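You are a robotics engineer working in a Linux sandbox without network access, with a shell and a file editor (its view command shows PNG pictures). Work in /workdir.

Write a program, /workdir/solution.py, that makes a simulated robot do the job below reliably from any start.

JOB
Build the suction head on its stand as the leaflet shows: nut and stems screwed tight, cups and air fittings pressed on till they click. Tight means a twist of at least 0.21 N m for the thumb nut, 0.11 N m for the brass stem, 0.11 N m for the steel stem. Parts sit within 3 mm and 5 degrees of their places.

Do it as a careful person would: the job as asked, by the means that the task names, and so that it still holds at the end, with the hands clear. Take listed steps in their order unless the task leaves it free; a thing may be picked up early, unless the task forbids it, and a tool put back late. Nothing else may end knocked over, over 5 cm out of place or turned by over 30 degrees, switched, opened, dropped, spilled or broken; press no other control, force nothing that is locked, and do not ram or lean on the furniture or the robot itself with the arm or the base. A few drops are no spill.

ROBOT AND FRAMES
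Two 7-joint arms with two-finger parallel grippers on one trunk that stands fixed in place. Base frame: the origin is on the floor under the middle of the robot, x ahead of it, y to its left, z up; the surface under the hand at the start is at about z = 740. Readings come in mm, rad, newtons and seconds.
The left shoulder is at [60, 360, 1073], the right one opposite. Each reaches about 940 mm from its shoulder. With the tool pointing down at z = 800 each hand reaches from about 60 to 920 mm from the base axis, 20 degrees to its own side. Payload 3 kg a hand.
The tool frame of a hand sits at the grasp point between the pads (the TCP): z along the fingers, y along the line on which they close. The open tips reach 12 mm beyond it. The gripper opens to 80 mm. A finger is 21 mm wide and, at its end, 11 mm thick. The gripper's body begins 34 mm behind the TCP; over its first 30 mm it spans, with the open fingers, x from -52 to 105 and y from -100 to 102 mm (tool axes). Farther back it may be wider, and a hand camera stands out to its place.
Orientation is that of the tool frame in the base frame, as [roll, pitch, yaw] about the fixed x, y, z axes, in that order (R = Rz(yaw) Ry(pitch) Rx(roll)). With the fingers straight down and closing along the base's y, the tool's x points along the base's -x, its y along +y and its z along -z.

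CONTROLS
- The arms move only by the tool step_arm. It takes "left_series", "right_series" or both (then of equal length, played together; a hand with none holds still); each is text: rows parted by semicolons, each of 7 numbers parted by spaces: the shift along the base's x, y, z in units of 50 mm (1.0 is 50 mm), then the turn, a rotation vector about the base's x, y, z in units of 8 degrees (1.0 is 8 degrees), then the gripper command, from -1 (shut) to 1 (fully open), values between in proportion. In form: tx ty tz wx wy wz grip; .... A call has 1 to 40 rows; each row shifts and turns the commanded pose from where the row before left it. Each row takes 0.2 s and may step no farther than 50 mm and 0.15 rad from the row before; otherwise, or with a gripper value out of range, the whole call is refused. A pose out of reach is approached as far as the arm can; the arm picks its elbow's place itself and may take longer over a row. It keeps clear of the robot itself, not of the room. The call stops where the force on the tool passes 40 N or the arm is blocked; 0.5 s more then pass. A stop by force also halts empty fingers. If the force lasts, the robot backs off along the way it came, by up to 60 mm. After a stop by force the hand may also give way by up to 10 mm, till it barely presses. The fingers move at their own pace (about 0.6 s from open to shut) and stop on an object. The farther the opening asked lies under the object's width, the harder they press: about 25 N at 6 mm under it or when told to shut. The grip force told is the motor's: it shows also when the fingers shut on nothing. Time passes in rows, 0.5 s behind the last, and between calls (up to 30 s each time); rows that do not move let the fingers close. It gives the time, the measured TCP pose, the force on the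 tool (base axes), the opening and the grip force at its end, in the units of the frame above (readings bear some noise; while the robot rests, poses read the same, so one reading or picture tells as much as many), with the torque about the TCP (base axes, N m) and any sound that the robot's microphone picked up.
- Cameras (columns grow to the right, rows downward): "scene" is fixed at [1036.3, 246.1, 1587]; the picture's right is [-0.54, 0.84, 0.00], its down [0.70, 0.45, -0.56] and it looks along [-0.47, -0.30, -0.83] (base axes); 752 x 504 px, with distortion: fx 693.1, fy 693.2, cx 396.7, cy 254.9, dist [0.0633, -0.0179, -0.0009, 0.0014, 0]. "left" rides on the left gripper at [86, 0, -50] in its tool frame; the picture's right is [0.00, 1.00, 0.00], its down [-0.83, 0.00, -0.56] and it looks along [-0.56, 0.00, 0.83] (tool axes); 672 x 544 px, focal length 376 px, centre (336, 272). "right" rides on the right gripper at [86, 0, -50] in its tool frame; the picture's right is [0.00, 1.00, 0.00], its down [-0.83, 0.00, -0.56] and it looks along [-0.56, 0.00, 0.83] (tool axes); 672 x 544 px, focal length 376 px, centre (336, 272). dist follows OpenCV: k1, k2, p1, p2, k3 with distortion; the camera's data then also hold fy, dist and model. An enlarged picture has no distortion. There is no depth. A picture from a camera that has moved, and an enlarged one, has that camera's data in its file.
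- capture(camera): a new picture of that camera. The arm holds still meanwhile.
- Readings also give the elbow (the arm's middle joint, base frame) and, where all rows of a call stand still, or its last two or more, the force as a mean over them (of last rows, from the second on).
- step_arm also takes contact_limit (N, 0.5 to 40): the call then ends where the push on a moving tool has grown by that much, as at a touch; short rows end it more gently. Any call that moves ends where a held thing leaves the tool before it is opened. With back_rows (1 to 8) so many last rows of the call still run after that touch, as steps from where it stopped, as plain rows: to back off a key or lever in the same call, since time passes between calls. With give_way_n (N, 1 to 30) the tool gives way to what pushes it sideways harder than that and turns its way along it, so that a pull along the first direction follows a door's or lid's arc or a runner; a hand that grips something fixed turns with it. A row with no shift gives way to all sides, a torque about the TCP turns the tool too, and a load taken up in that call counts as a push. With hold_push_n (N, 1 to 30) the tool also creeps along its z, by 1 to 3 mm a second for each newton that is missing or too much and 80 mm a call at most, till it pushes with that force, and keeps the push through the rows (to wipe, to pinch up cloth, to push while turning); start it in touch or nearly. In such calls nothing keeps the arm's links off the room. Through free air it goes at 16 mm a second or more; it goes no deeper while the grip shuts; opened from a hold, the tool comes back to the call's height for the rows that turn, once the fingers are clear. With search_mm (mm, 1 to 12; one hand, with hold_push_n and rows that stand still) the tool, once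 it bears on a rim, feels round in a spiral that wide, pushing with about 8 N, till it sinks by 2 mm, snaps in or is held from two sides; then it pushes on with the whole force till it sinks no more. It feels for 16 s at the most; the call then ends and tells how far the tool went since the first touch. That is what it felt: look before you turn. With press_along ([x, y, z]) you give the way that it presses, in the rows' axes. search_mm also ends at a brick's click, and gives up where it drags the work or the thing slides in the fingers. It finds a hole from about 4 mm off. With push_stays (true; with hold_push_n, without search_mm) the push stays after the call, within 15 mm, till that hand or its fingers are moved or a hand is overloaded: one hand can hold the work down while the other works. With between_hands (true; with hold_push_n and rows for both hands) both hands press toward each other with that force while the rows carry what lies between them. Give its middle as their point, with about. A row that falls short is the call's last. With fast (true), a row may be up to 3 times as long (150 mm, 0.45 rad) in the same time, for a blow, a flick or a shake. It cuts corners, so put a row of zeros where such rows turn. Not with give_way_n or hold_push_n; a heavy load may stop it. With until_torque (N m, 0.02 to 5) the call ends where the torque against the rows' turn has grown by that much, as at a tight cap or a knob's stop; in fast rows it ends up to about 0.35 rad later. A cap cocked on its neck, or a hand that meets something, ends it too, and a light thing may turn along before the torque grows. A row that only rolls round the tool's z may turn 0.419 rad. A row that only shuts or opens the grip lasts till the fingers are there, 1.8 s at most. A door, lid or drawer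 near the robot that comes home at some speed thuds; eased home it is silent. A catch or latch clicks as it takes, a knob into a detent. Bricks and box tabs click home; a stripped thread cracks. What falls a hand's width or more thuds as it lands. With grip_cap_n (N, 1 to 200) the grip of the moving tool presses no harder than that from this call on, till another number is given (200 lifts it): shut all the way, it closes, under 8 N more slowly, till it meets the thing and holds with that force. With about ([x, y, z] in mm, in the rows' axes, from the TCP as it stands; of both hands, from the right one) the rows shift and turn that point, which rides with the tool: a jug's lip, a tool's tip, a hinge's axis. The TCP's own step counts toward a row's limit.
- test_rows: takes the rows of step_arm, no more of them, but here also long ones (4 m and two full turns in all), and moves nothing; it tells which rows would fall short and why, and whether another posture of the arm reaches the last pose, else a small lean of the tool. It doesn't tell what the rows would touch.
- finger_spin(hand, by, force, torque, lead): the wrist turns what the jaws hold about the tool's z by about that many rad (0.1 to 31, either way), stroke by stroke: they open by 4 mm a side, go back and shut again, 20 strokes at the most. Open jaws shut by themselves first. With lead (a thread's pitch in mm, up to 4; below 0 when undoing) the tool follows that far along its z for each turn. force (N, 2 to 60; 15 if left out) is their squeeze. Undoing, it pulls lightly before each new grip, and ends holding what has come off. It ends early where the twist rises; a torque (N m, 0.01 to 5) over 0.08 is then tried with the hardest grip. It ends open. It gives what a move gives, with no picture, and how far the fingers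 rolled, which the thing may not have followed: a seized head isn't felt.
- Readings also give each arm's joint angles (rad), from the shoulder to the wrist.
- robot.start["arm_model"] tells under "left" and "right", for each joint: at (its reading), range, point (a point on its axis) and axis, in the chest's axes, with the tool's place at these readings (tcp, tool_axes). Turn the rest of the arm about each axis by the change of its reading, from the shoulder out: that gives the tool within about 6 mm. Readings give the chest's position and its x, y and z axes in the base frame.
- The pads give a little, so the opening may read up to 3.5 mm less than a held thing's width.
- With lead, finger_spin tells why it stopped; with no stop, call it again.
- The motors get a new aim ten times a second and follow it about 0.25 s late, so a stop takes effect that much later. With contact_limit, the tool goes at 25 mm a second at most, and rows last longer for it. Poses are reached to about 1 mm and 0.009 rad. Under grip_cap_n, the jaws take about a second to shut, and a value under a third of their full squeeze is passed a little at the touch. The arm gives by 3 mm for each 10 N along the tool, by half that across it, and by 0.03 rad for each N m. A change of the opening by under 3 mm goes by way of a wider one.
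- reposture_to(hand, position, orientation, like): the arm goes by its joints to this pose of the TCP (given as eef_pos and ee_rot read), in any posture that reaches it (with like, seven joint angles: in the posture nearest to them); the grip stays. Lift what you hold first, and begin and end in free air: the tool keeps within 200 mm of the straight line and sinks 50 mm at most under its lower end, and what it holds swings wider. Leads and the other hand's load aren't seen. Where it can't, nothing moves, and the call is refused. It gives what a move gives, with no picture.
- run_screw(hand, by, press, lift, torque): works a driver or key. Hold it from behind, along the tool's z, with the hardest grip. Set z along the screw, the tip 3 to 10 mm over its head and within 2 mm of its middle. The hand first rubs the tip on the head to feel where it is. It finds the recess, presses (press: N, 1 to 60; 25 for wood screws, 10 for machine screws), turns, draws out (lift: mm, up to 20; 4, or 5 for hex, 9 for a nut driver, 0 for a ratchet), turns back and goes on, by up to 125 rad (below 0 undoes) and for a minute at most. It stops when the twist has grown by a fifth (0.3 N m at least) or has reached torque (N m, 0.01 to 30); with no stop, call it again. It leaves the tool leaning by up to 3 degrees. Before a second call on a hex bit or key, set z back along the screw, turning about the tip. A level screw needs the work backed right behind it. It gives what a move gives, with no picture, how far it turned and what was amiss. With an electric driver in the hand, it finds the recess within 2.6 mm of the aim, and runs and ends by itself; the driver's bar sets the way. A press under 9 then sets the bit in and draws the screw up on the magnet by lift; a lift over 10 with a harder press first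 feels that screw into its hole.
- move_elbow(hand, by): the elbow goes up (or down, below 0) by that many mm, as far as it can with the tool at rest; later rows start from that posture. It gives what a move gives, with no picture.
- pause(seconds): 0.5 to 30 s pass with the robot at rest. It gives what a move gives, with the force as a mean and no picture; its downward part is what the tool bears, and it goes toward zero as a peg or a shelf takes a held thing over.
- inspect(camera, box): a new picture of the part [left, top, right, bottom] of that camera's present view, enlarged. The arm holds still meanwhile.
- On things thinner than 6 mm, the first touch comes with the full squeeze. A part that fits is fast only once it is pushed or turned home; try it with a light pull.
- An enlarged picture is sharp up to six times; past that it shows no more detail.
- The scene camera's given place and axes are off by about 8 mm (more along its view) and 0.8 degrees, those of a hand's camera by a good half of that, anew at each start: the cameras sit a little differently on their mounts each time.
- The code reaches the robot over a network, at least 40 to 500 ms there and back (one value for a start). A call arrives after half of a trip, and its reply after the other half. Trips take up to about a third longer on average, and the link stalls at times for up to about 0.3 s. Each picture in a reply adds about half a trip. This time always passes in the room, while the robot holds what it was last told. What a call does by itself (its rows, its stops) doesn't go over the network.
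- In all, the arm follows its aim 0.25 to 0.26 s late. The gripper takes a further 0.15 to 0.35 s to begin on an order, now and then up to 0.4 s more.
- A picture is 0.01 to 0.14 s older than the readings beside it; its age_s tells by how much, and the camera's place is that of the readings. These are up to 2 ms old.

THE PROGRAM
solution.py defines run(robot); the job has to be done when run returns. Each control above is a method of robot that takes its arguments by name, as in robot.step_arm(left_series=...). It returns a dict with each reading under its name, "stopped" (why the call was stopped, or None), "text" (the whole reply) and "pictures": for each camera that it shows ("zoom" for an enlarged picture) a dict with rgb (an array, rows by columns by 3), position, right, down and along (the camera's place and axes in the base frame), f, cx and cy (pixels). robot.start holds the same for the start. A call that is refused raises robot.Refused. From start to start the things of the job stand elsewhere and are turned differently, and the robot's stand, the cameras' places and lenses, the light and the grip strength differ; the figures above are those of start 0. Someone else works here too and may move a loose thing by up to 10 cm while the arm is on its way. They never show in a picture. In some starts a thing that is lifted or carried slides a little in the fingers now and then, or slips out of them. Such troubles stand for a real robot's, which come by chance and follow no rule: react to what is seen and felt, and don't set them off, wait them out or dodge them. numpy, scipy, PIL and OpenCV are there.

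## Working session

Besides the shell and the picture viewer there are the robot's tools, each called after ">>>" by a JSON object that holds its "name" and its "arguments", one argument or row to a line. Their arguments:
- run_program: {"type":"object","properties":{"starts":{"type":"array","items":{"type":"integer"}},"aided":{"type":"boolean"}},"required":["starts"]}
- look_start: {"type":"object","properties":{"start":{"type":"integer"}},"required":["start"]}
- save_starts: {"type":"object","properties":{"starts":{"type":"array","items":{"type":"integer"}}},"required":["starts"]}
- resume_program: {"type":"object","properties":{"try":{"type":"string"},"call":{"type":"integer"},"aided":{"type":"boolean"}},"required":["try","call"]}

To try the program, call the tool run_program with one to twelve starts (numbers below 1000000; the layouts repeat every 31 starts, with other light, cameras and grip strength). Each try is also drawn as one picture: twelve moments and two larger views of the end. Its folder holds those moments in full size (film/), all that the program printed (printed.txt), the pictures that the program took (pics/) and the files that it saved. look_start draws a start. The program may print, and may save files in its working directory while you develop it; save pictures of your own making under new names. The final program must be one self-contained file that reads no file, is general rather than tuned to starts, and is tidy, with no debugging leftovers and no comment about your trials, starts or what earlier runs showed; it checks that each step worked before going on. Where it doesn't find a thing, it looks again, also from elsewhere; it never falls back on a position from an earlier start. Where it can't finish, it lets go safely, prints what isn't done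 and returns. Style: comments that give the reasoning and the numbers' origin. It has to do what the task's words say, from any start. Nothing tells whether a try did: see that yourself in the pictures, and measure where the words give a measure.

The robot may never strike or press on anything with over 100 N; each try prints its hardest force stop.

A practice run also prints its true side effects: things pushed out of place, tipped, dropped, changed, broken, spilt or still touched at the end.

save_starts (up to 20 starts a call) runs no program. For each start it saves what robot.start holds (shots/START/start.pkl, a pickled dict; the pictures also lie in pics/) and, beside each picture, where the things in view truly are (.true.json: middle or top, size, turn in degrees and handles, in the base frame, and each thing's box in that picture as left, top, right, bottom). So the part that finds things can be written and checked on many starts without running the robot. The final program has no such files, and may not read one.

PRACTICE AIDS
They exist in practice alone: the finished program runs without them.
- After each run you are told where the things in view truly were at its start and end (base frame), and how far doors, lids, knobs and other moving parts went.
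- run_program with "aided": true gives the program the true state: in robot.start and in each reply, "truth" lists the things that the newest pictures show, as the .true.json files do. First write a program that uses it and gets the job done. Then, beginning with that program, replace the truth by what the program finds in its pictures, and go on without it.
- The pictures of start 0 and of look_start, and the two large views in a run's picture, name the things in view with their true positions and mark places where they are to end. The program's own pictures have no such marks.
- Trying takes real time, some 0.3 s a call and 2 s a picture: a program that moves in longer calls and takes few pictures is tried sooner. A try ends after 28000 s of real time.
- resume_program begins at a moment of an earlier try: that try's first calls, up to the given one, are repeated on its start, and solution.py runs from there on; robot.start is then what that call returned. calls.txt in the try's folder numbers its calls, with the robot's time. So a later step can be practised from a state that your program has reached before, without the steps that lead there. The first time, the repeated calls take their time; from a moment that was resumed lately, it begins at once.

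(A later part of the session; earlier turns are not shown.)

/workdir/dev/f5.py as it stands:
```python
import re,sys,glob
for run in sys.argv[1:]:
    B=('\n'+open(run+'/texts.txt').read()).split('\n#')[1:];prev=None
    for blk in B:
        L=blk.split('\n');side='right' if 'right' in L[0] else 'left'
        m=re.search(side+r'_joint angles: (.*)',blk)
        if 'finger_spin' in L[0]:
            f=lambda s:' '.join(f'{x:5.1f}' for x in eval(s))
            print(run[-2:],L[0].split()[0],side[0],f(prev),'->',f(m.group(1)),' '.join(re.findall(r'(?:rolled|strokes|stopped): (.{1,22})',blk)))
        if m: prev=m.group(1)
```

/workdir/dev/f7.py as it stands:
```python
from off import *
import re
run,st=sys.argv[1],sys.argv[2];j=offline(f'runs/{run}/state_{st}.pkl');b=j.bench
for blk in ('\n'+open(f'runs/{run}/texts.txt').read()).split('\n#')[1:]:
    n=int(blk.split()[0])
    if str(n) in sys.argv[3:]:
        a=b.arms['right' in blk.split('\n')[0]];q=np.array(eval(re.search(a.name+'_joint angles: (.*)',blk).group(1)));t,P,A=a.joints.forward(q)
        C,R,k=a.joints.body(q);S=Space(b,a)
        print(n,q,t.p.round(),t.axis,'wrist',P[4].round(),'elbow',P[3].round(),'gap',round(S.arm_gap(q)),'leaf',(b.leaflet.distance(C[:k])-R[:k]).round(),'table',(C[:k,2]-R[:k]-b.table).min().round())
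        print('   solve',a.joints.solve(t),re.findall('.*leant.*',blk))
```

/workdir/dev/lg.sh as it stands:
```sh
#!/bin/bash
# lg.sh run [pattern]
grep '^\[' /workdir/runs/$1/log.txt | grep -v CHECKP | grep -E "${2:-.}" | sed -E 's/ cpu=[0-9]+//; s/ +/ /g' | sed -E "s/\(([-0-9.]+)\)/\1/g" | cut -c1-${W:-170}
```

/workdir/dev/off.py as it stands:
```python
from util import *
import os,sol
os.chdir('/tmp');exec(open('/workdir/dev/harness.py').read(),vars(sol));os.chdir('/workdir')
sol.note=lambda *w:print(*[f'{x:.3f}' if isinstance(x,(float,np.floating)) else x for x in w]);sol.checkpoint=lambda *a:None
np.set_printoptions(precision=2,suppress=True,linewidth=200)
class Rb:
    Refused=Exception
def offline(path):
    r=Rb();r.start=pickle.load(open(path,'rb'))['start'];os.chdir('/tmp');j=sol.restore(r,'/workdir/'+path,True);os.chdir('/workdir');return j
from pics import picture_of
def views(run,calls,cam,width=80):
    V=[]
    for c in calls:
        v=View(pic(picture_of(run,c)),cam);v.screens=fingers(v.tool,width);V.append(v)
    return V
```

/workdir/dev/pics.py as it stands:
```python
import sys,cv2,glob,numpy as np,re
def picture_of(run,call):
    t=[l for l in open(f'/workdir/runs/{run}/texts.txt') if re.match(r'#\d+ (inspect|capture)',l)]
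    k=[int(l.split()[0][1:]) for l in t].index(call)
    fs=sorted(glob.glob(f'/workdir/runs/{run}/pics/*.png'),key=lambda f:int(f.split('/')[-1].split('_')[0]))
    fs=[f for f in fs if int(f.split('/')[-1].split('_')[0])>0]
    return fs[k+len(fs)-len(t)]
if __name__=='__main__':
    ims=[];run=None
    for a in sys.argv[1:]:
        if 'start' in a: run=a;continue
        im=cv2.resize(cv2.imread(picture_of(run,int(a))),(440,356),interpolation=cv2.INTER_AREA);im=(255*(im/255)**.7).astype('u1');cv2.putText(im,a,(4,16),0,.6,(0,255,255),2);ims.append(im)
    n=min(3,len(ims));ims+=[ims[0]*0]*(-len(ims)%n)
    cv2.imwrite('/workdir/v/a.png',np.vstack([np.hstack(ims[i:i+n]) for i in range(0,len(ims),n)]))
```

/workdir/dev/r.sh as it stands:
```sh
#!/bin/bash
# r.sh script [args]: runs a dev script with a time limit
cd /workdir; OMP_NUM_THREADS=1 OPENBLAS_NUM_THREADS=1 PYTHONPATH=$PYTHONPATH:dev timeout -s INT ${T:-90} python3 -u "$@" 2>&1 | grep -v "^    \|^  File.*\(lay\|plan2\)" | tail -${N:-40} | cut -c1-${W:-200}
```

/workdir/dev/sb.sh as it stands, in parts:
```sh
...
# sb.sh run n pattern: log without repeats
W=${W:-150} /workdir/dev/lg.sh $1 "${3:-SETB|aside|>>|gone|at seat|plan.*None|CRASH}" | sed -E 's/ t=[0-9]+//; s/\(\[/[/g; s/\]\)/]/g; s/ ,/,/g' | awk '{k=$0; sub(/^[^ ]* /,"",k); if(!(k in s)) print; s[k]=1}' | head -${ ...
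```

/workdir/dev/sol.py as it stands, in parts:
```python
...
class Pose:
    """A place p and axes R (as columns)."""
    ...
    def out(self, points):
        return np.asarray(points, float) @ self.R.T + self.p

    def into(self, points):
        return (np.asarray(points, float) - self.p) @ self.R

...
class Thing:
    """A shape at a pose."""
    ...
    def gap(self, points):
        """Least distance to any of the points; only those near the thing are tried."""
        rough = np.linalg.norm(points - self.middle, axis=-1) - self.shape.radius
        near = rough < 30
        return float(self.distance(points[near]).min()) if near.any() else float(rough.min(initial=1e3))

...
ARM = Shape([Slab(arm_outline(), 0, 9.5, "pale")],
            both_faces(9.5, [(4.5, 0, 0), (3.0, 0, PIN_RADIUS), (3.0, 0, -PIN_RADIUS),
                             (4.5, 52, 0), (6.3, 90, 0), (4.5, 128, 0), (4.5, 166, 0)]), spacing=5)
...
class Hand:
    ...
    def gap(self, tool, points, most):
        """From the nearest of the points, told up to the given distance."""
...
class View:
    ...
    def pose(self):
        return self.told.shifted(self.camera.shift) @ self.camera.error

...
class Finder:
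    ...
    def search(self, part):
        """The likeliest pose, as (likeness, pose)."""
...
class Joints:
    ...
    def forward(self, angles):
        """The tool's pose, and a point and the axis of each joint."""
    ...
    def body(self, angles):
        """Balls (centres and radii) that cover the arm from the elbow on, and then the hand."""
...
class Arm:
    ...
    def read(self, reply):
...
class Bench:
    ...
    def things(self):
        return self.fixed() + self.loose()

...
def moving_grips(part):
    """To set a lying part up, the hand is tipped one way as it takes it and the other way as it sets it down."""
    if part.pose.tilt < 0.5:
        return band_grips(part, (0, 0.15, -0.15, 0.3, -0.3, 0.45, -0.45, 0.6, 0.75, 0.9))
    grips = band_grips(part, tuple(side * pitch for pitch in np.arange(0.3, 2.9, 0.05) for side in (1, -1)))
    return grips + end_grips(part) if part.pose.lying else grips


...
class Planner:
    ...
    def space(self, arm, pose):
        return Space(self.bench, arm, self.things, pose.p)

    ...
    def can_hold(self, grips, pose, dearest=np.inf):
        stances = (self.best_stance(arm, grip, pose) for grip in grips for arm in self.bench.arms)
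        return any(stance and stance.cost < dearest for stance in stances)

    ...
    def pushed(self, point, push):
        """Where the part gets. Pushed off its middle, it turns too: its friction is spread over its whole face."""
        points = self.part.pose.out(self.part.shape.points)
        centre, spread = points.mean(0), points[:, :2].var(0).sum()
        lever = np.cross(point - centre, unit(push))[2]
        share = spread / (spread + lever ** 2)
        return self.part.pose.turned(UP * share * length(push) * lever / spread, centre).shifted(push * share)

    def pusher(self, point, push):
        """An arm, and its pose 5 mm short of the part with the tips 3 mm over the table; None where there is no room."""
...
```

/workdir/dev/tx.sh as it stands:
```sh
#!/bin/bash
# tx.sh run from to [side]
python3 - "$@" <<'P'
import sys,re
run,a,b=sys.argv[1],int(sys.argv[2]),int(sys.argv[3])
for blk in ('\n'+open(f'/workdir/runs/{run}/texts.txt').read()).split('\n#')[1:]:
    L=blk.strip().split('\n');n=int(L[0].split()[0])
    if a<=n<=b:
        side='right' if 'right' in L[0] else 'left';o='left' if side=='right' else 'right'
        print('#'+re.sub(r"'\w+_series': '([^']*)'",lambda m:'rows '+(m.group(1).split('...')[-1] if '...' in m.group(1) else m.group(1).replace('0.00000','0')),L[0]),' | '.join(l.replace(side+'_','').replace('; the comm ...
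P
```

View /workdir/v/a.png

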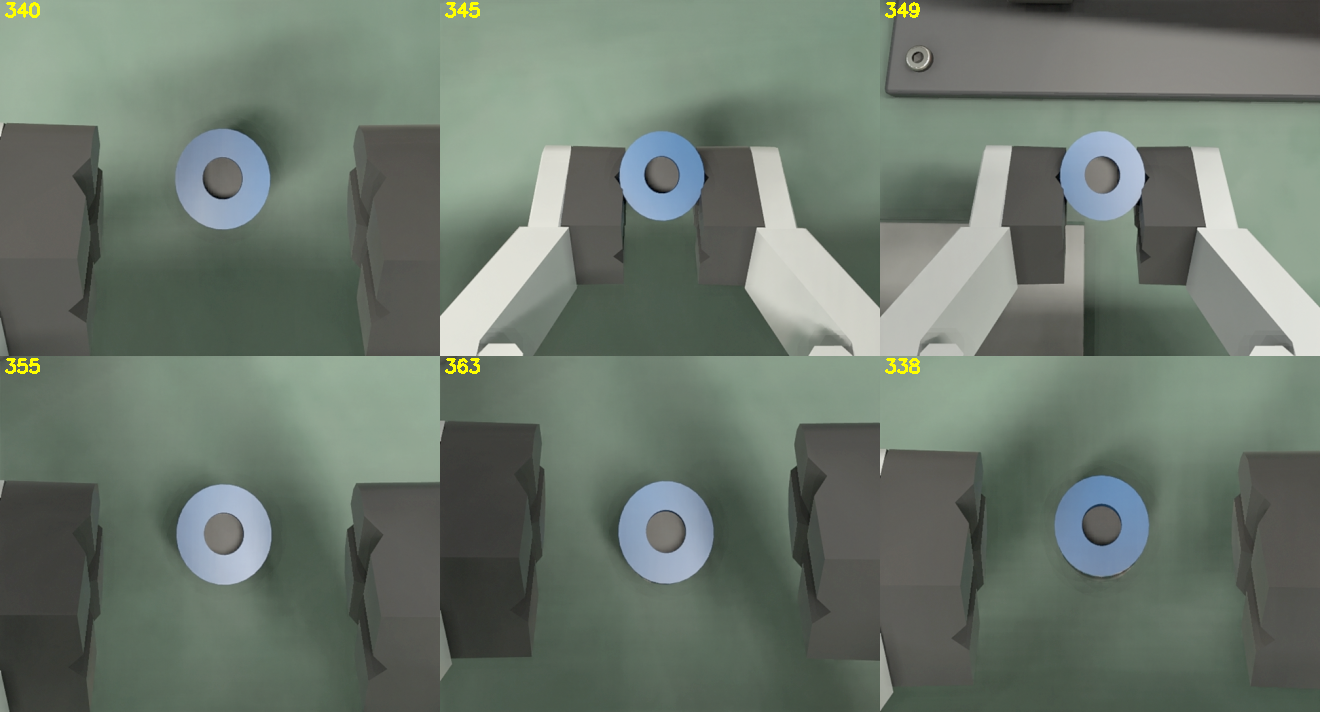

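```bash
cd /workdir; dev/lg.sh 036_start54 | awk -F'[][ ]' '($2>=195 && $2<=232)||$2>=250' | grep -v "hold \|head" | cut -c1-170; python3 dev/f5.py runs/036_start54; python3 dev/pics.py 036_start54 64 66 253; cat > dev/f8.py <<'E'
from off import *
j=offline('runs/036_start58/state_107.pkl');b=j.bench;part=b.parts[2];S=Planner(b,part)
cloud=S.space(b.working,part.pose).cloud;centre,gap=part.pose.out(part.shape.points.mean(0)),min(5,part.gap(cloud)-.5)
lines=[(centre+part.pose.R[:,0]*al,part.pose.R[:,1]*side,al,side) for al in(0,-30,-55,30,60) for side in(1,-1)]
for d,(point,way,al,side) in itertools.product((30,45,60),lines):
    if way[1]<0: continue
    poses=[S.pushed(point,way*d*s) for s in(.2,.4,.6,.8,1)];g=min(Thing(ARM,p).gap(cloud) for p in poses)
    pu=S.pusher(point,way*(d+5));print(d,al,round(g),bool(pu),S.can_hold(moving_grips(part),poses[-2],2.5),S.can_hold(moving_grips(part),poses[-1],9))
E
T=200 dev/r.sh dev/f8.py
```

```text
[201 t=430] lower thumb nut [-0.58 -0.31 7.19] [ 0.3 0.4 -0.2] True
[202 t=496] spin [-0.98 -1.41 3.59] 44.200 fingers rolled: 19.024 strokes: 7
[203 t=560] spin [-1.68 -0.11 0.99] 44.500 fingers rolled: 15.708 strokes: 6
[204 t=630] spin [-1.08 -0.61 1.69] 44.000 fingers rolled: 15.708 strokes: 6
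[205 t=702] spin [-1.08 -0.31 3.29] 45.300 fingers rolled: 15.708 strokes: 6
[206 t=778] spin [-0.88 -0.21 4.09] 45.300 fingers rolled: 15.708 strokes: 7
[207 t=850] spin [-0.98 -0.91 4.49] 45.300 fingers rolled: 15.708 strokes: 7
[208 t=852] SETBACK the thumb nut doesn't get tight
[210 t=856] elbow [-0.62 0.56 0.99 2.14 -0.66 0.78 -3.58] False None
[216 t=866] at seat? thumb nut [-0.73 -0.52 -0.76] 0.000 0.786 0.662
[218 t=870] sight thumb nut [-0.05 -0.2 -0. ] -0.000 0.780 0.605
[221 t=877] width 28.300 29.200 [ 0.1 -0.24 0.31] 200
[222 t=878] lower thumb nut [ 0. 0. -0.76] [-0.7 -0.1 3.8] False
[223 t=943] spin [-0.1 1.4 1.04] 44.100 fingers rolled: 15.882 strokes: 7
[224 t=1009] spin [-0.3 1.2 1.74] 45.100 fingers rolled: 9.233 strokes: 7 stopped: the twist at the wrist rose to the torque asked for
[226 t=1012] twist 0.020 0.030 28.200 -0.033 stopped in row 3 (left hand): the torque grew by the amount asked; the commanded pose is now the measured one
[232 t=1017] sight thumb nut [-0.91 0.09 0. ] -0.000 0.796 0.619
[250 t=1065] put down brass stem [0.1 0.36 1.05] [0.8 0.5 0.2] True
[253 t=1069] sight brass stem [-0.16 -1.61 -0. ] -0.000 0.464 0.364
[253 t=1069] SETBACK the brass stem isn't where it should be
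[254 t=1072] elbow [ 0.1 0.55 0.35 2.45 -1.41 -0.38 0.24] False None
[255 t=1076] elbow [ 0.1 0.55 0.35 2.45 -1.41 -0.38 0.24] True None
[256 t=1080] elbow [ 0.1 0.55 0.35 2.45 -1.41 -0.38 0.24] True None
[257 t=1084] elbow [ 0.1 0.55 0.35 2.45 -1.41 -0.38 0.24] True None
[258 t=1088] elbow [ 0.1 0.55 0.35 2.45 -1.41 -0.38 0.24] True None
[259 t=1092] elbow [ 0.1 0.55 0.35 2.45 -1.41 -0.38 0.24] True None
[260 t=1097] elbow [ 0.1 0.55 0.35 2.45 -1.41 -0.38 0.24] True None
[261 t=1101] elbow [ 0.1 0.55 0.35 2.45 -1.41 -0.38 0.24] True None
[262 t=1104] elbow [ 0.1 0.55 0.35 2.45 -1.41 -0.38 0.24] True None
[262 t=1104] gone steel stem
[262 t=1104] gone black cup
[262 t=1104] gone orange cup
[262 t=1104] gone inner air fitting
[262 t=1104] gone outer air fitting
[262 t=1104] CRASH Traceback (most recent call last):
54 202 l  -0.3   0.5   0.6   2.1  -0.5   0.6  -0.4 ->  -0.6   0.7   0.9   2.1  -0.8   0.7  -3.5 19.024 7
54 203 l  -0.6   0.7   0.9   2.1  -0.8   0.7  -3.5 ->  -0.6   0.7   0.9   2.1  -0.8   0.7  -3.5 15.708 6
54 204 l  -0.6   0.7   0.9   2.1  -0.8   0.7  -3.5 ->  -0.5   0.6   0.9   2.1  -0.8   0.7  -3.5 15.708 6
54 205 l  -0.5   0.6   0.9   2.1  -0.8   0.7  -3.5 ->  -0.5   0.6   0.9   2.1  -0.7   0.7  -3.5 15.708 6
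54 206 l  -0.5   0.6   0.9   2.1  -0.7   0.7  -3.5 ->  -0.5   0.6   0.9   2.1  -0.7   0.7  -3.5 15.708 7
54 207 l  -0.5   0.6   0.9   2.1  -0.7   0.7  -3.5 ->  -0.5   0.6   0.9   2.1  -0.7   0.7  -3.5 15.708 7
54 223 l  -0.1   0.5   0.5   2.2  -0.4   0.6  -0.4 ->  -0.5   0.6   0.9   2.1  -0.8   0.7  -3.5 15.882 7
54 224 l  -0.5   0.6   0.9   2.1  -0.8   0.7  -3.5 ->   0.1   0.4   0.3   2.2  -0.2   0.6  -0.6 9.233 7 the twist at the wrist
30 0 -4 True False False
30 -30 17 True False False
30 -55 23 True False False
30 30 -4 True False False
30 60 -4 True False False
45 0 -4 True False False
45 -30 15 True False False
45 -55 22 False False False
45 30 -4 True False False
45 60 -4 True False False
60 0 -4 True False False
60 -30 6 False False False
60 -55 17 False False False
60 30 -4 True False False
60 60 -4 True False False
```

View /workdir/v/a.png

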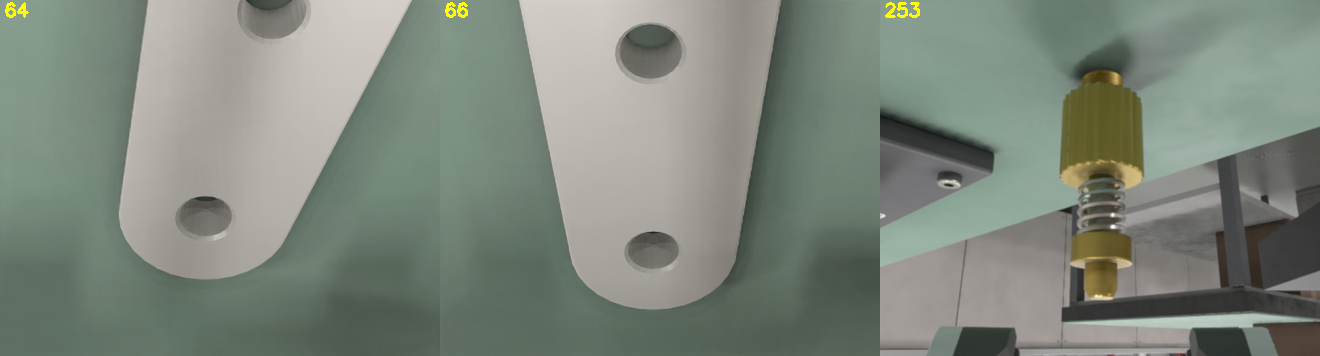

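```bash
cd /workdir; python3 - <<'E'
import re,glob
for run in sorted(glob.glob('runs/036*')+glob.glob('runs/025*')):
    out='';on=0
    for l in open(run+'/log.txt'):
        m=re.search(r'lower (.*?) \[(.*?)\]',l)
        if m:
            on='nut' in m.group(1)
            if on: out+=f' | {float(m.group(2).split()[2]):.1f}'
        m=re.search(r'\] spin \[(.*?)\] (\S+) .*rolled: (\S+) strokes: (\d+)(.*)',l)
        if m and on: out+=f' →{float(m.group(1).split()[2]):.1f}({float(m.group(3)):.0f}{"T" if "twist" in m.group(5) else "?" if m.group(5).strip() else ""})'
        m=re.search(r'\] twist \S+ \S+ \S+ (\S+) (\S+)',l)
        if m and on: out+=f' tw{m.group(1)}{"!" if m.group(2)=="stopped" else ""}'
        m=re.search(r'sight thumb nut \[(.*?)\]',l)
    F=re.findall(r'finger_force: (\S+)',open(run+'/texts.txt').read())
    if out: print(run[-2:],max(map(float,F)),out)
E
dev/tx.sh 036_start54 203 205 m | cut -c1-420
```

```text
34 38.8  | 7.5 →4.2(18) →1.7(16) →1.2(4T) tw-0.051!
35 28.7  | 7.3 →4.3(19) →1.6(16) →1.1(5T) tw-0.369!
36 27.8  | 7.2 →4.6(19) →1.7(16) →1.6(16) →3.1(5T) tw-0.013!
37 34.0  | 7.2 →4.4(19) →2.3(16) →2.1(16) →3.0(16) →3.9(5T) tw-0.042!
39 42.0  | 14.0 →2.9(19) →1.8(16) →1.4(3T) tw-0.023!
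44 29.7  | 7.7 →4.7(19) →1.6(16) →1.1(4T) tw-0.053!
45 39.9  | 6.9 →4.0(18) →2.2(16) →2.6(16) →1.9(16) →2.2(5T) tw-0.406!
46 39.6  | 13.7 →5.4(19) →3.5(16) →3.1(3T) tw-0.029!
47 27.7  | 8.0 →5.0(19) →2.8(16) →2.7(5T) tw-0.049!
48 39.0  | 7.3 →4.3(19) →1.1(16) →1.1(4T) tw-0.049!
49 27.7  | 7.6 →3.4(19) →0.8(16) →1.1(11T) tw-0.061!
50 42.6  | 7.6 →4.0(19) →1.3(16) →1.5(8T) tw-0.332!
51 41.7  | 7.8 →5.2(19) →3.5(16) →3.9(8T) tw-0.054!
52 26.8  | 7.6 →3.8(19) →1.9(16) →0.4(4T) tw-0.433!
53 37.7  | 7.3 →3.6(19) →0.9(16) →0.8(16) →1.4(13) →1.5(12T) tw-0.055!
54 27.6  | 7.2 →3.6(19) →1.0(16) →1.7(16) →3.3(16) →4.1(16) →4.5(16) | -0.8 →1.0(16) →1.7(9T) tw-0.033!
55 31.7  | 7.0 →3.8(18) →1.9(16) →1.1(7T) tw-0.053!
57 30.6  | 7.5 →3.4(19) →0.1(16) →0.8(14T) tw-0.066!
59 31.7  | 7.8 →4.8(19) →1.9(16) →1.0(10T) tw-0.373!
#203 finger_spin {'hand': 'left', 'by': 31, 'force': 20, 'torque': 0.315, 'lead': 1.25} time_s: 559.5 | eef_pos: [589.5, 166.7, 841.2] | ee_rot: [3.137, -0.011, -1.234] | contact_force: [-0.3, 0.2, 0.4] | mean force: [0.02, -0.15, -0.12] | moment: [0.02, -0.01, 0.02] | gripper_width: 44.5 | finger_force: 0.0 | fingers rolled: 15.708 | strokes: 6
#204 finger_spin {'hand': 'left', 'by': 31, 'force': 20, 'torque': 0.315, 'lead': 1.25} time_s: 629.9 | eef_pos: [590.1, 166.2, 841.9] | ee_rot: [-3.141, -0.007, -1.23] | contact_force: [-0.9, 0.2, 0.4] | mean force: [-0.05, 0.24, -0.32] | moment: [0.02, 0.01, 0.02] | gripper_width: 44.0 | finger_force: 0.0 | fingers rolled: 15.708 | strokes: 6
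#205 finger_spin {'hand': 'left', 'by': 31, 'force': 20, 'torque': 0.315, 'lead': 1.25} time_s: 702.0 | eef_pos: [590.1, 166.5, 843.5] | ee_rot: [3.14, -0.009, -1.234] | contact_force: [0.0, -0.1, 0.3] | mean force: [0.09, 0.09, 0.04] | moment: [0.0, 0.02, 0.03] | gripper_width: 45.3 | finger_force: 0.1 | fingers rolled: 15.708 | strokes: 6
```

```bash
cd /workdir; dev/lg.sh 036_start52 | awk -F'[][ ]' '($2>=28 && $2<=135)' | grep -v "hold \|head\|search [ti][on]" | sed -E 's/ t=[0-9]+//; s/\(\[/[/g; s/\]\)/]/g'| cut -c1-140 | sed -n 11,50p; dev/lg.sh 036_start55 | awk -F'[][ ]' '($2>=207 && $2<=232)'| cut -c1-140
```

```text
[30] sight spacer [-0.15 -0.45 -0. ] 0.012 0.723 0.400
[31] >> the left forearm leant on something, up to 11 N
[32] >> the left forearm leant on something, up to 38 N
[32] >> hardest press of base, trunk or arm so far: 34 N
[32] SETBACK the hand met something beside the spacer
[33] >> the left forearm leant on something, up to 8 N
[33] >> hardest press of base, trunk or arm so far: 34 N
[39] search spacer 0.608 [889.52 60.99 739.32] 0.000
[39] plan tool flange ('left', 0.2, [ 0., 0., -1.], 0, [ 0., 0., 38.], (21.8, [ 0., 0., 50.]), (21.8, [ 0., 0., 50.]))
[41] sight tool flange [-0.05 -0.5 -0. ] -0.001 0.773 0.572
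[44] width 7.400 7.800 [ 0.1 0.18 -0.31] 200
[50] lower tool flange [-0.09 0.13 1.04] [ 0.2 0.2 -0.8] True
[55] sight tool flange [ 0.26 -0.34 -0. ] 0.013 0.864 0.507
[55] plan spacer None
[55] aside spacer 12 ('left', 3.96, [-0.56, 0. , -0.83], [ 8. , 0. , 17.13], [760. , 244. , 739.49], 0.0, 0.0, (65.8, [ 0., 0., 61.]))
[57] sight spacer [-0.45 0.19 -0. ] 0.005 0.697 0.419
[59] >> the left forearm leant on something, up to 9 N
[59] >> hardest press of base, trunk or arm so far: 34 N
[60] >> the left forearm leant on something, up to 16 N
[60] >> hardest press of base, trunk or arm so far: 34 N
[60] width 51.000 51.800 [ 2.32 -0.46 4.15] 200
[63] elbow [ 0.16 1.27 0.3 0.95 -0.18 0.37 -3.4 ] False None
[66] SETBACK the spacer has slipped
[72] search spacer 0.663 [813.56 167.39 739.37] 0.000
[72] plan spacer ('left', 0.29, [ 0., 0., -1.], 0, [ 0. , 0. , 14.5], (65.8, [ 0., 0., 61.]), (65.8, [ 0., 0., 61.]))
[73] elbow [ 0.38 0.68 -0.23 1.39 0.26 1.2 0.59] False None
[75] sight spacer [-0.64 6.97 0. ] -0.000 0.032 0.016
[75] SETBACK the spacer isn't where it should be
[81] search spacer 0.590 [861.67 226.56 739.44] 0.000
[81] plan spacer ('left', 0.72, [-0.15, 0. , -0.99], 0, [ 0. , 0. , 14.73], (65.8, [ 0., 0., 61.]), (65.8, [ 0., 0., 61.]))
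[83] sight spacer [-0.14 -0.15 -0. ] -0.029 0.659 0.580
[86] width 51.200 51.800 [-0.24 -0.11 0.03] 200
[89] >> heard: thud
[89] >> hardest press of base, trunk or arm so far: 34 N
[91] SETBACK the spacer has slipped
[97] search spacer 0.655 [859.58 188.85 739.09] 0.000
[97] plan spacer ('left', 0.8, [-0.15, 0. , -0.99], 0, [ 0. , 0. , 14.73], (65.8, [ 0., 0., 61.]), (65.8, [ 0., 0., 61.]))
[99] sight spacer [-0.55 -0.3 -0. ] 0.030 0.688 0.564
[102] width 51.100 51.800 [ 0.66 0.85 -0.53] 200
[107] SETBACK the spacer has slipped
[207 t=658] hold steel stem 0.000 [ 0. -0. -0.22] -0.000 0.560 0.428 16.300
[210 t=661] head [ 0.2 -0.22 0. ] 0.006 0.009 0.892
[211 t=661] hold steel stem 0.000 [ 0. -0. -0.7] 0.000 0.564 0.412 16.300
[213 t=666] lower steel stem [ 1.01 -0.68 4.98] [-0.9 -0.7 -0.6] True
[214 t=687] spin [ 1.81 -1.18 3.48] 0.200 fingers rolled: 3.142 strokes: 2 stopped: the grip shut on nothing
[215 t=689] SETBACK the steel stem doesn't get tight
[222 t=703] at seat? steel stem [ 2.84 3.6 -0.08] -0.000 0.137 0.262
[228 t=713] search steel stem 0.489 [467.67 171.34 751.93] 1.647
```

```bash
cd /workdir; W=300 dev/r.sh dev/f7.py 036_start52 28 29 31 32 59 60; grep -c leant runs/036_*/log.txt | tr '\n' ' '; dev/tx.sh 036_start55 212 214 m | cut -c1-420;  dev/tx.sh 036_start52 86 91 | cut -c1-350; python3 dev/pics.py 036_start55 211 222; grep -n "lower s.* stem\|lower brass" runs/036*/log.txt | sed -E 's/.*start(..).*lower (.)[a-z]* stem/\1\2/; s/\] \[.*/]/' | tr -s ' ' | tr '\n' ' '
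```

```text
29 [ 0.09  1.34  0.41  0.9  -0.91  0.26 -2.63] [890.  64. 819.] [ 0.64 -0.22 -0.73] wrist [717. 168. 918.] elbow [ 381.  299. 1072.] gap 51 leaf [300. 377. 453. 529. 606. 667. 287. 362. 434. 335. 400. 456. 645. 681. 727. 270. 313.] table 88.0
   solve [ 0.34  1.27  0.    0.99 -0.06  0.14 -3.07] []
31 [ 0.14  1.52  0.4   0.7  -0.88  0.26 -2.67] [890.  62. 766.] [ 0.65 -0.21 -0.73] wrist [713. 161. 863.] elbow [ 371.  283. 1014.] gap -3 leaf [275. 350. 425. 501. 577. 638. 262. 335. 405. 311. 375. 430. 613. 655. 686. 244. 287.] table 35.0
   solve [ 0.35  1.45 -0.02  0.79 -0.08  0.15 -3.03] ['the left forearm leant on something, up to 11 N']
32 [ 0.15  1.54  0.41  0.65 -0.86  0.27 -2.69] [894.  64. 766.] [ 0.66 -0.21 -0.72] wrist [714. 161. 862.] elbow [ 369.  280. 1006.] gap -3 leaf [274. 349. 424. 499. 575. 636. 259. 332. 403. 311. 375. 429. 610. 652. 682. 243. 287.] table 35.0
   solve [ 0.35  1.47 -0.02  0.75 -0.07  0.16 -3.03] ['the left forearm leant on something, up to 38 N']
59 [ 0.05  1.57  0.71  0.66 -0.76  0.49 -3.25] [884.  66. 759.] [ 0.47 -0.31 -0.83] wrist [720. 161. 880.] elbow [ 372.  289. 1010.] gap 31 leaf [277. 355. 432. 509. 587. 649. 261. 338. 411. 314. 381. 436. 624. 651. 695. 246. 289.] table 75.0
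   solve [ 0.28  1.45  0.13  0.72  0.11  0.4  -3.55] ['the left forearm leant on something, up to 9 N']
60 [ 0.05  1.57  0.71  0.66 -0.76  0.48 -3.25] [884.  66. 760.] [ 0.48 -0.31 -0.82] wrist [720. 161. 881.] elbow [ 372.  290. 1010.] gap 31 leaf [278. 355. 432. 510. 587. 649. 262. 338. 412. 315. 381. 437. 624. 651. 695. 247. 290.] table 75.0
   solve [ 0.28  1.45  0.13  0.72  0.12  0.4  -3.56] ['the left forearm leant on something, up to 16 N']
runs/036_start47/log.txt:0 runs/036_start48/log.txt:0 runs/036_start49/log.txt:3 runs/036_start50/log.txt:0 runs/036_start51/log.txt:0 runs/036_start52/log.txt:5 runs/036_start53/log.txt:0 runs/036_start54/log.txt:0 runs/036_start55/log.txt:0 runs/036_start57/log.txt:0 runs/036_start58/log.txt:0 runs/036_start59/log.txt:0 #212 step_arm {rows x5, 'contact_limit': 6} time_s: 664.9 | eef_pos: [469.4, 45.9, 849.6] | ee_rot: [-3.142, -0.004, -1.56] | contact_force: [0.3, -0.3, -0.4] | moment: [-0.02, 0.01, 0.0] | gripper_width: 16.3 | finger_force: 31.1
#213 step_arm {rows x6, 'contact_limit': 5} time_s: 666.5 | eef_pos: [470.2, 46.2, 842.3] | ee_rot: [3.14, -0.004, -1.56] | contact_force: [-0.9, -0.7, -0.6] | moment: [0.02, 0.04, 0.0] | gripper_width: 16.3 | finger_force: 31.2 | stopped in row 5 (right hand): the force on the tool changed by as much as was asked
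#214 finger_spin {'hand': 'right', 'by': 31, 'force': 20, 'torque': 0.165, 'lead': 1.25} time_s: 687.2 | eef_pos: [471.0, 45.7, 840.8] | ee_rot: [-3.136, -0.005, -1.56] | contact_force: [-0.1, 1.1, 0.3] | mean force: [0.11, -0.07, -0.13] | moment: [0.0, 0.0, 0.0] | gripper_width: 0.2 | finger_force: 19.6 | fingers rolled: 3.142 | strokes: 2 | stopped: the grip shut on nothing
#86 step_arm {rows 0 0 0 0 0 0 -1.00000, 'grip_cap_n': 200} time_s: 196.0 | eef_pos: [861.3, 226.3, 754.2] | ee_rot: [3.14, -0.152, 0.302] | contact_force: [-1.1, 0.4, 1.6] | mean force: [-0.09, 0.06, 0.12] | gripper_width: 51.2 | finger_force: 25.4 | hardest press of base, trunk or arm so far: 34 N | stops so far: 1
#87 step_arm {rows x7, 'contact_limit': 15} time_s: 199.4 | eef_pos: [861.6, 226.5, 816.7] | ee_rot: [3.14, -0.152, 0.302] | contact_force: [0.8, -0.8, -0.1] | gripper_width: 51.2 | finger_force: 25.7 | hardest press of base, trunk or arm so far: 34 N | stops so far: 1
#88 inspect {'camera': 'left', 'box': [128, 195, 558, 544]} 
#89 step_arm {rows x27} time_s: 203.2 | eef_pos: [810.4, 192.8, 843.4] | ee_rot: [3.089, -0.054, 1.086] | contact_force: [-0.8, -0.8, 0.7] | gripper_width: 0.0 | finger_force: 14.6 | heard: thud | hardest press of base, trunk or arm so far: 34 N | stops so far: 1 | stopped in row 10 (left hand): the held thing left the tool
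#90 pause {'seconds': 1.0} time_s: 205.1 | eef_pos: [810.9, 194.0, 843.3] | ee_rot: [3.091, -0.054, 1.085] | contact_force: [-0.2, 0.6, 0.5] | mean force: [-0.07, -0.07, -0.11] | gripper_width: 0.0 | finger_force: 15.1 | hardest press of base, trunk or arm so far: 34 N | stops so far: 1
#91 step_arm {rows 0 0 0 0 0 0 -0.75000, 'grip_cap_n': 200} time_s: 206.7 | eef_pos: [810.8, 194.0, 843.3] | ee_rot: [3.091, -0.054, 1.085] | contact_force: [0.1, 0.2, -0.2] | mean force: [0.08, 0.21, 0.02] | gripper_width: 9.9 | finger_force: 0.0 | hardest press of base, trunk or arm so far: 34 N | stops so far: 1
47b [-0.12 0.73 3.73] 47s [ 0.15 -0.18 5.92] 48b [0.04 0.33 2.93] 48s [ 0.43 -0.37 4.92] 49b [ 0.27 -0.07 3.32] 49s [0.05 0.27 3.68] 50b [-0.24 -1.94 6.96] 50s [0.08 1.09 3.72] 51b [0.02 0.6 3.36] 51s [ 0.02 -0.21 3.56] 52b [0.09 0.08 3.75] 52s [-1.01 0.19 4.31] 53b [0.14 0.54 6.25] 53s [0.77 0.09 3.66] 53s [ 0. 0. -1.17] 55b [-1.52 1.72 7.02] 55s [ 1.01 -0.68 4.98] 55s [-0.6 -0.22 6.08] 57b [ 0.17 -0.69 3.37] 57s [0.86 0.49 6.31] 59b [-0.44 0.29 3.49] 59s [1.21 0.82 7.47] 59s [ 0. 0. -1.58] 
```

```bash
cd /workdir; cat > dev/f9.py <<'E'
from off import *
import re
def show(run,st,n):
    b=offline(f'runs/{run}/state_{st}.pkl').bench
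    blk=[x for x in ('\n'+open(f'runs/{run}/texts.txt').read()).split('\n#')[1:] if int(x.split()[0])==n][0]
    a=b.arms['right' in blk.split('\n')[0]];q=np.array(eval(re.search(a.name+'_joint angles: (.*)',blk).group(1)));t,P,A=a.joints.forward(q)
    back=A[4]*np.sign(A[4]@(P[3]-P[4]));F=Pose(P[4],np.c_[back,A[5],np.cross(back,A[5])]);C,R,k=a.joints.body(q)
    print(run,n,a.name,q,'tool in F',F.into(t.p).round(),F.into(t.out([0,0,-207])).round(),'down',-F.R[2])
    L=[]
    for th in b.things():
        D=np.linalg.norm(th.cloud[:,None]-C[:k],axis=2)-R[:k];i,m=np.unravel_index(D.argmin(),D.shape)
        L.append((round(D.min()),getattr(th,'name','fix'),int(m),F.into(th.cloud[i]).round().tolist()))
    print('   ',sorted(L)[:3])
show('036_start52',28,31);show('036_start52',55,59);show('036_start49',338,341)
for n in range(149,156):
    if 'leant' in [x for x in ('\n'+open(f'runs/024_start6/texts.txt').read()).split('\n#')[1:] if int(x.split()[0])==n][0]: show('024_start6',148,n)
E
W=300 dev/r.sh dev/f9.py; grep -h -A1 "lower s.* stem\|lower brass" runs/036*/log.txt runs/025*/log.txt | grep "\] search \[" | sed -E 's/.*search (\[[^]]*\]).*/\1/' | tr -s ' ' | tr '\n' ' '
```

```text
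036_start52 31 left [ 0.14  1.52  0.4   0.7  -0.88  0.26 -2.67] tool in F [-223.    0.  -32.] [-22.   0. -85.] down [-0.55 -0.32  0.77]
036_start52 59 left [ 0.05  1.57  0.71  0.66 -0.76  0.49 -3.25] tool in F [-224.    0.   20.] [-41.   0. -78.] down [-0.47  0.06  0.88]
036_start49 341 right [ 0.94  0.98 -0.51  1.62 -0.24  1.33 -0.68] tool in F [-135.    0.  180.] [-85.   0. -21.] down [-0.75  0.52  0.41]
024_start6 151 left [ 0.23  1.38  0.32  0.8  -0.72  0.42 -2.62] tool in F [-225.   -0.    5.] [-36.  -0. -80.] down [-0.53 -0.28  0.8 ]
024_start6 152 left [ 0.21  1.29  0.31  0.92 -0.74  0.4  -2.58] tool in F [-225.   -0.   -0.] [-34.  -0. -81.] down [-0.56 -0.3   0.77]
[ 1.05 -1.98 3.32] [-0.14 -0.14 3.66] [-0.76 0.34 3.25] [0.28 0.02 2.62] [-0.8 -1.92 2.58] [0.16 0.39 3.01] [-2.49 0.92 7.17] [ 0.77 -1.61 3.26] [-0.07 -3.3 3.06] [0.82 1.13 5.33] [0.61 0.32 3.28] [-0.07 -0.2 3.52] 
```

```bash
cd /workdir; sed -i "s/print('   ',sorted/print('>',sorted/" dev/f9.py; W=300 dev/r.sh dev/f9.py | grep "^>"
```

```text
> [(-3, 'fix', 6, [-27.0, -121.0, 42.0]), (23, 'tool flange', 0, [-78.0, 27.0, 33.0]), (27, 'outer air fitting', 6, [-23.0, -172.0, 36.0])]
> [(0, 'tool flange', 6, [-7.0, -83.0, 54.0]), (54, 'fix', 6, [-29.0, -96.0, 107.0]), (56, 'brass stem', 0, [37.0, -28.0, 113.0])]
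> [(-8, 'orange cup', 9, [7.0, 144.0, -20.0]), (-6, 'black cup', 9, [-32.0, 104.0, -40.0]), (6, 'steel stem', 9, [-11.0, 161.0, -12.0])]
> [(-2, 'tool flange', 6, [-18.0, -110.0, 51.0]), (10, 'washer', 6, [-35.0, -118.0, 55.0]), (19, 'tool arm', 6, [-41.0, -121.0, 60.0])]
> [(13, 'tool flange', 6, [-35.0, -119.0, 57.0]), (27, 'washer', 6, [-47.0, -124.0, 65.0]), (35, 'tool arm', 6, [-51.0, -126.0, 72.0])]
```

```bash
cd /workdir; grep -n -A22 "^def in_sight" src/10_geometry.py; grep -n -B1 -A6 "^class Setback\|^class NoWay\|^class Lost" src/*.py | cut -d- -f3- | head -30; grep -n -A30 "^class Thing" src/10_geometry.py
```

```text
339:def in_sight(points, eye, things):
340-    seen = np.ones(len(points), bool)
341-    for thing in things:
342-        seen[seen] = ~thing.hides(points[seen], eye)
343-    return seen
344-
345-

src/10_geometry.py:9:class Setback(Exception):
    """A step didn't work; it may be tried anew."""

    weight = 1


src/10_geometry.py:15:class Lost(Setback):
    """The whole bench was searched in vain; there is little point in doing that often."""

    weight = 5


src/10_geometry.py:21:class NoWay(Setback):
    """A hand can't get to where it was to go, and hasn't moved."""


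def turn(vector):
    """Rotation matrix of a rotation vector."""
    return cv2.Rodrigues(np.asarray(vector, float).reshape(3, 1))[0]
298:class Thing:
299-    """A shape at a pose."""
300-
301-    def __init__(self, shape, pose):
302-        self.shape, self.pose = shape, pose
303-
304-    @property
305-    def middle(self):
306-        return self.pose.out(self.shape.middle)
307-
308-    @property
309-    def cloud(self):
310-        return self.pose.out(self.shape.cloud)
311-
312-    def distance(self, points):
313-        return self.shape.distance(self.pose.into(points))
314-
315-    def gap(self, points):
316-        """Least distance to any of the points; only those near the thing are tried."""
317-        rough = np.linalg.norm(points - self.middle, axis=-1) - self.shape.radius
318-        near = rough < 30
319-        return float(self.distance(points[near]).min()) if near.any() else float(rough.min(initial=1e3))
320-
321-    def hides(self, points, eye):
322-        """Which of the points the thing hides from the eye: their sight lines are walked."""
323-        ways = unit(eye - points)
324-        along = ((self.middle - points) * ways).sum(1)
325-        half = self.shape.radius ** 2 - ((self.middle - points) ** 2).sum(1) + along ** 2
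326-        half = np.sqrt(np.maximum(half, 0))
327-        begin = np.maximum(along - half, 0.5)
328-        end = np.minimum(along + half, np.linalg.norm(eye - points, axis=1))
```

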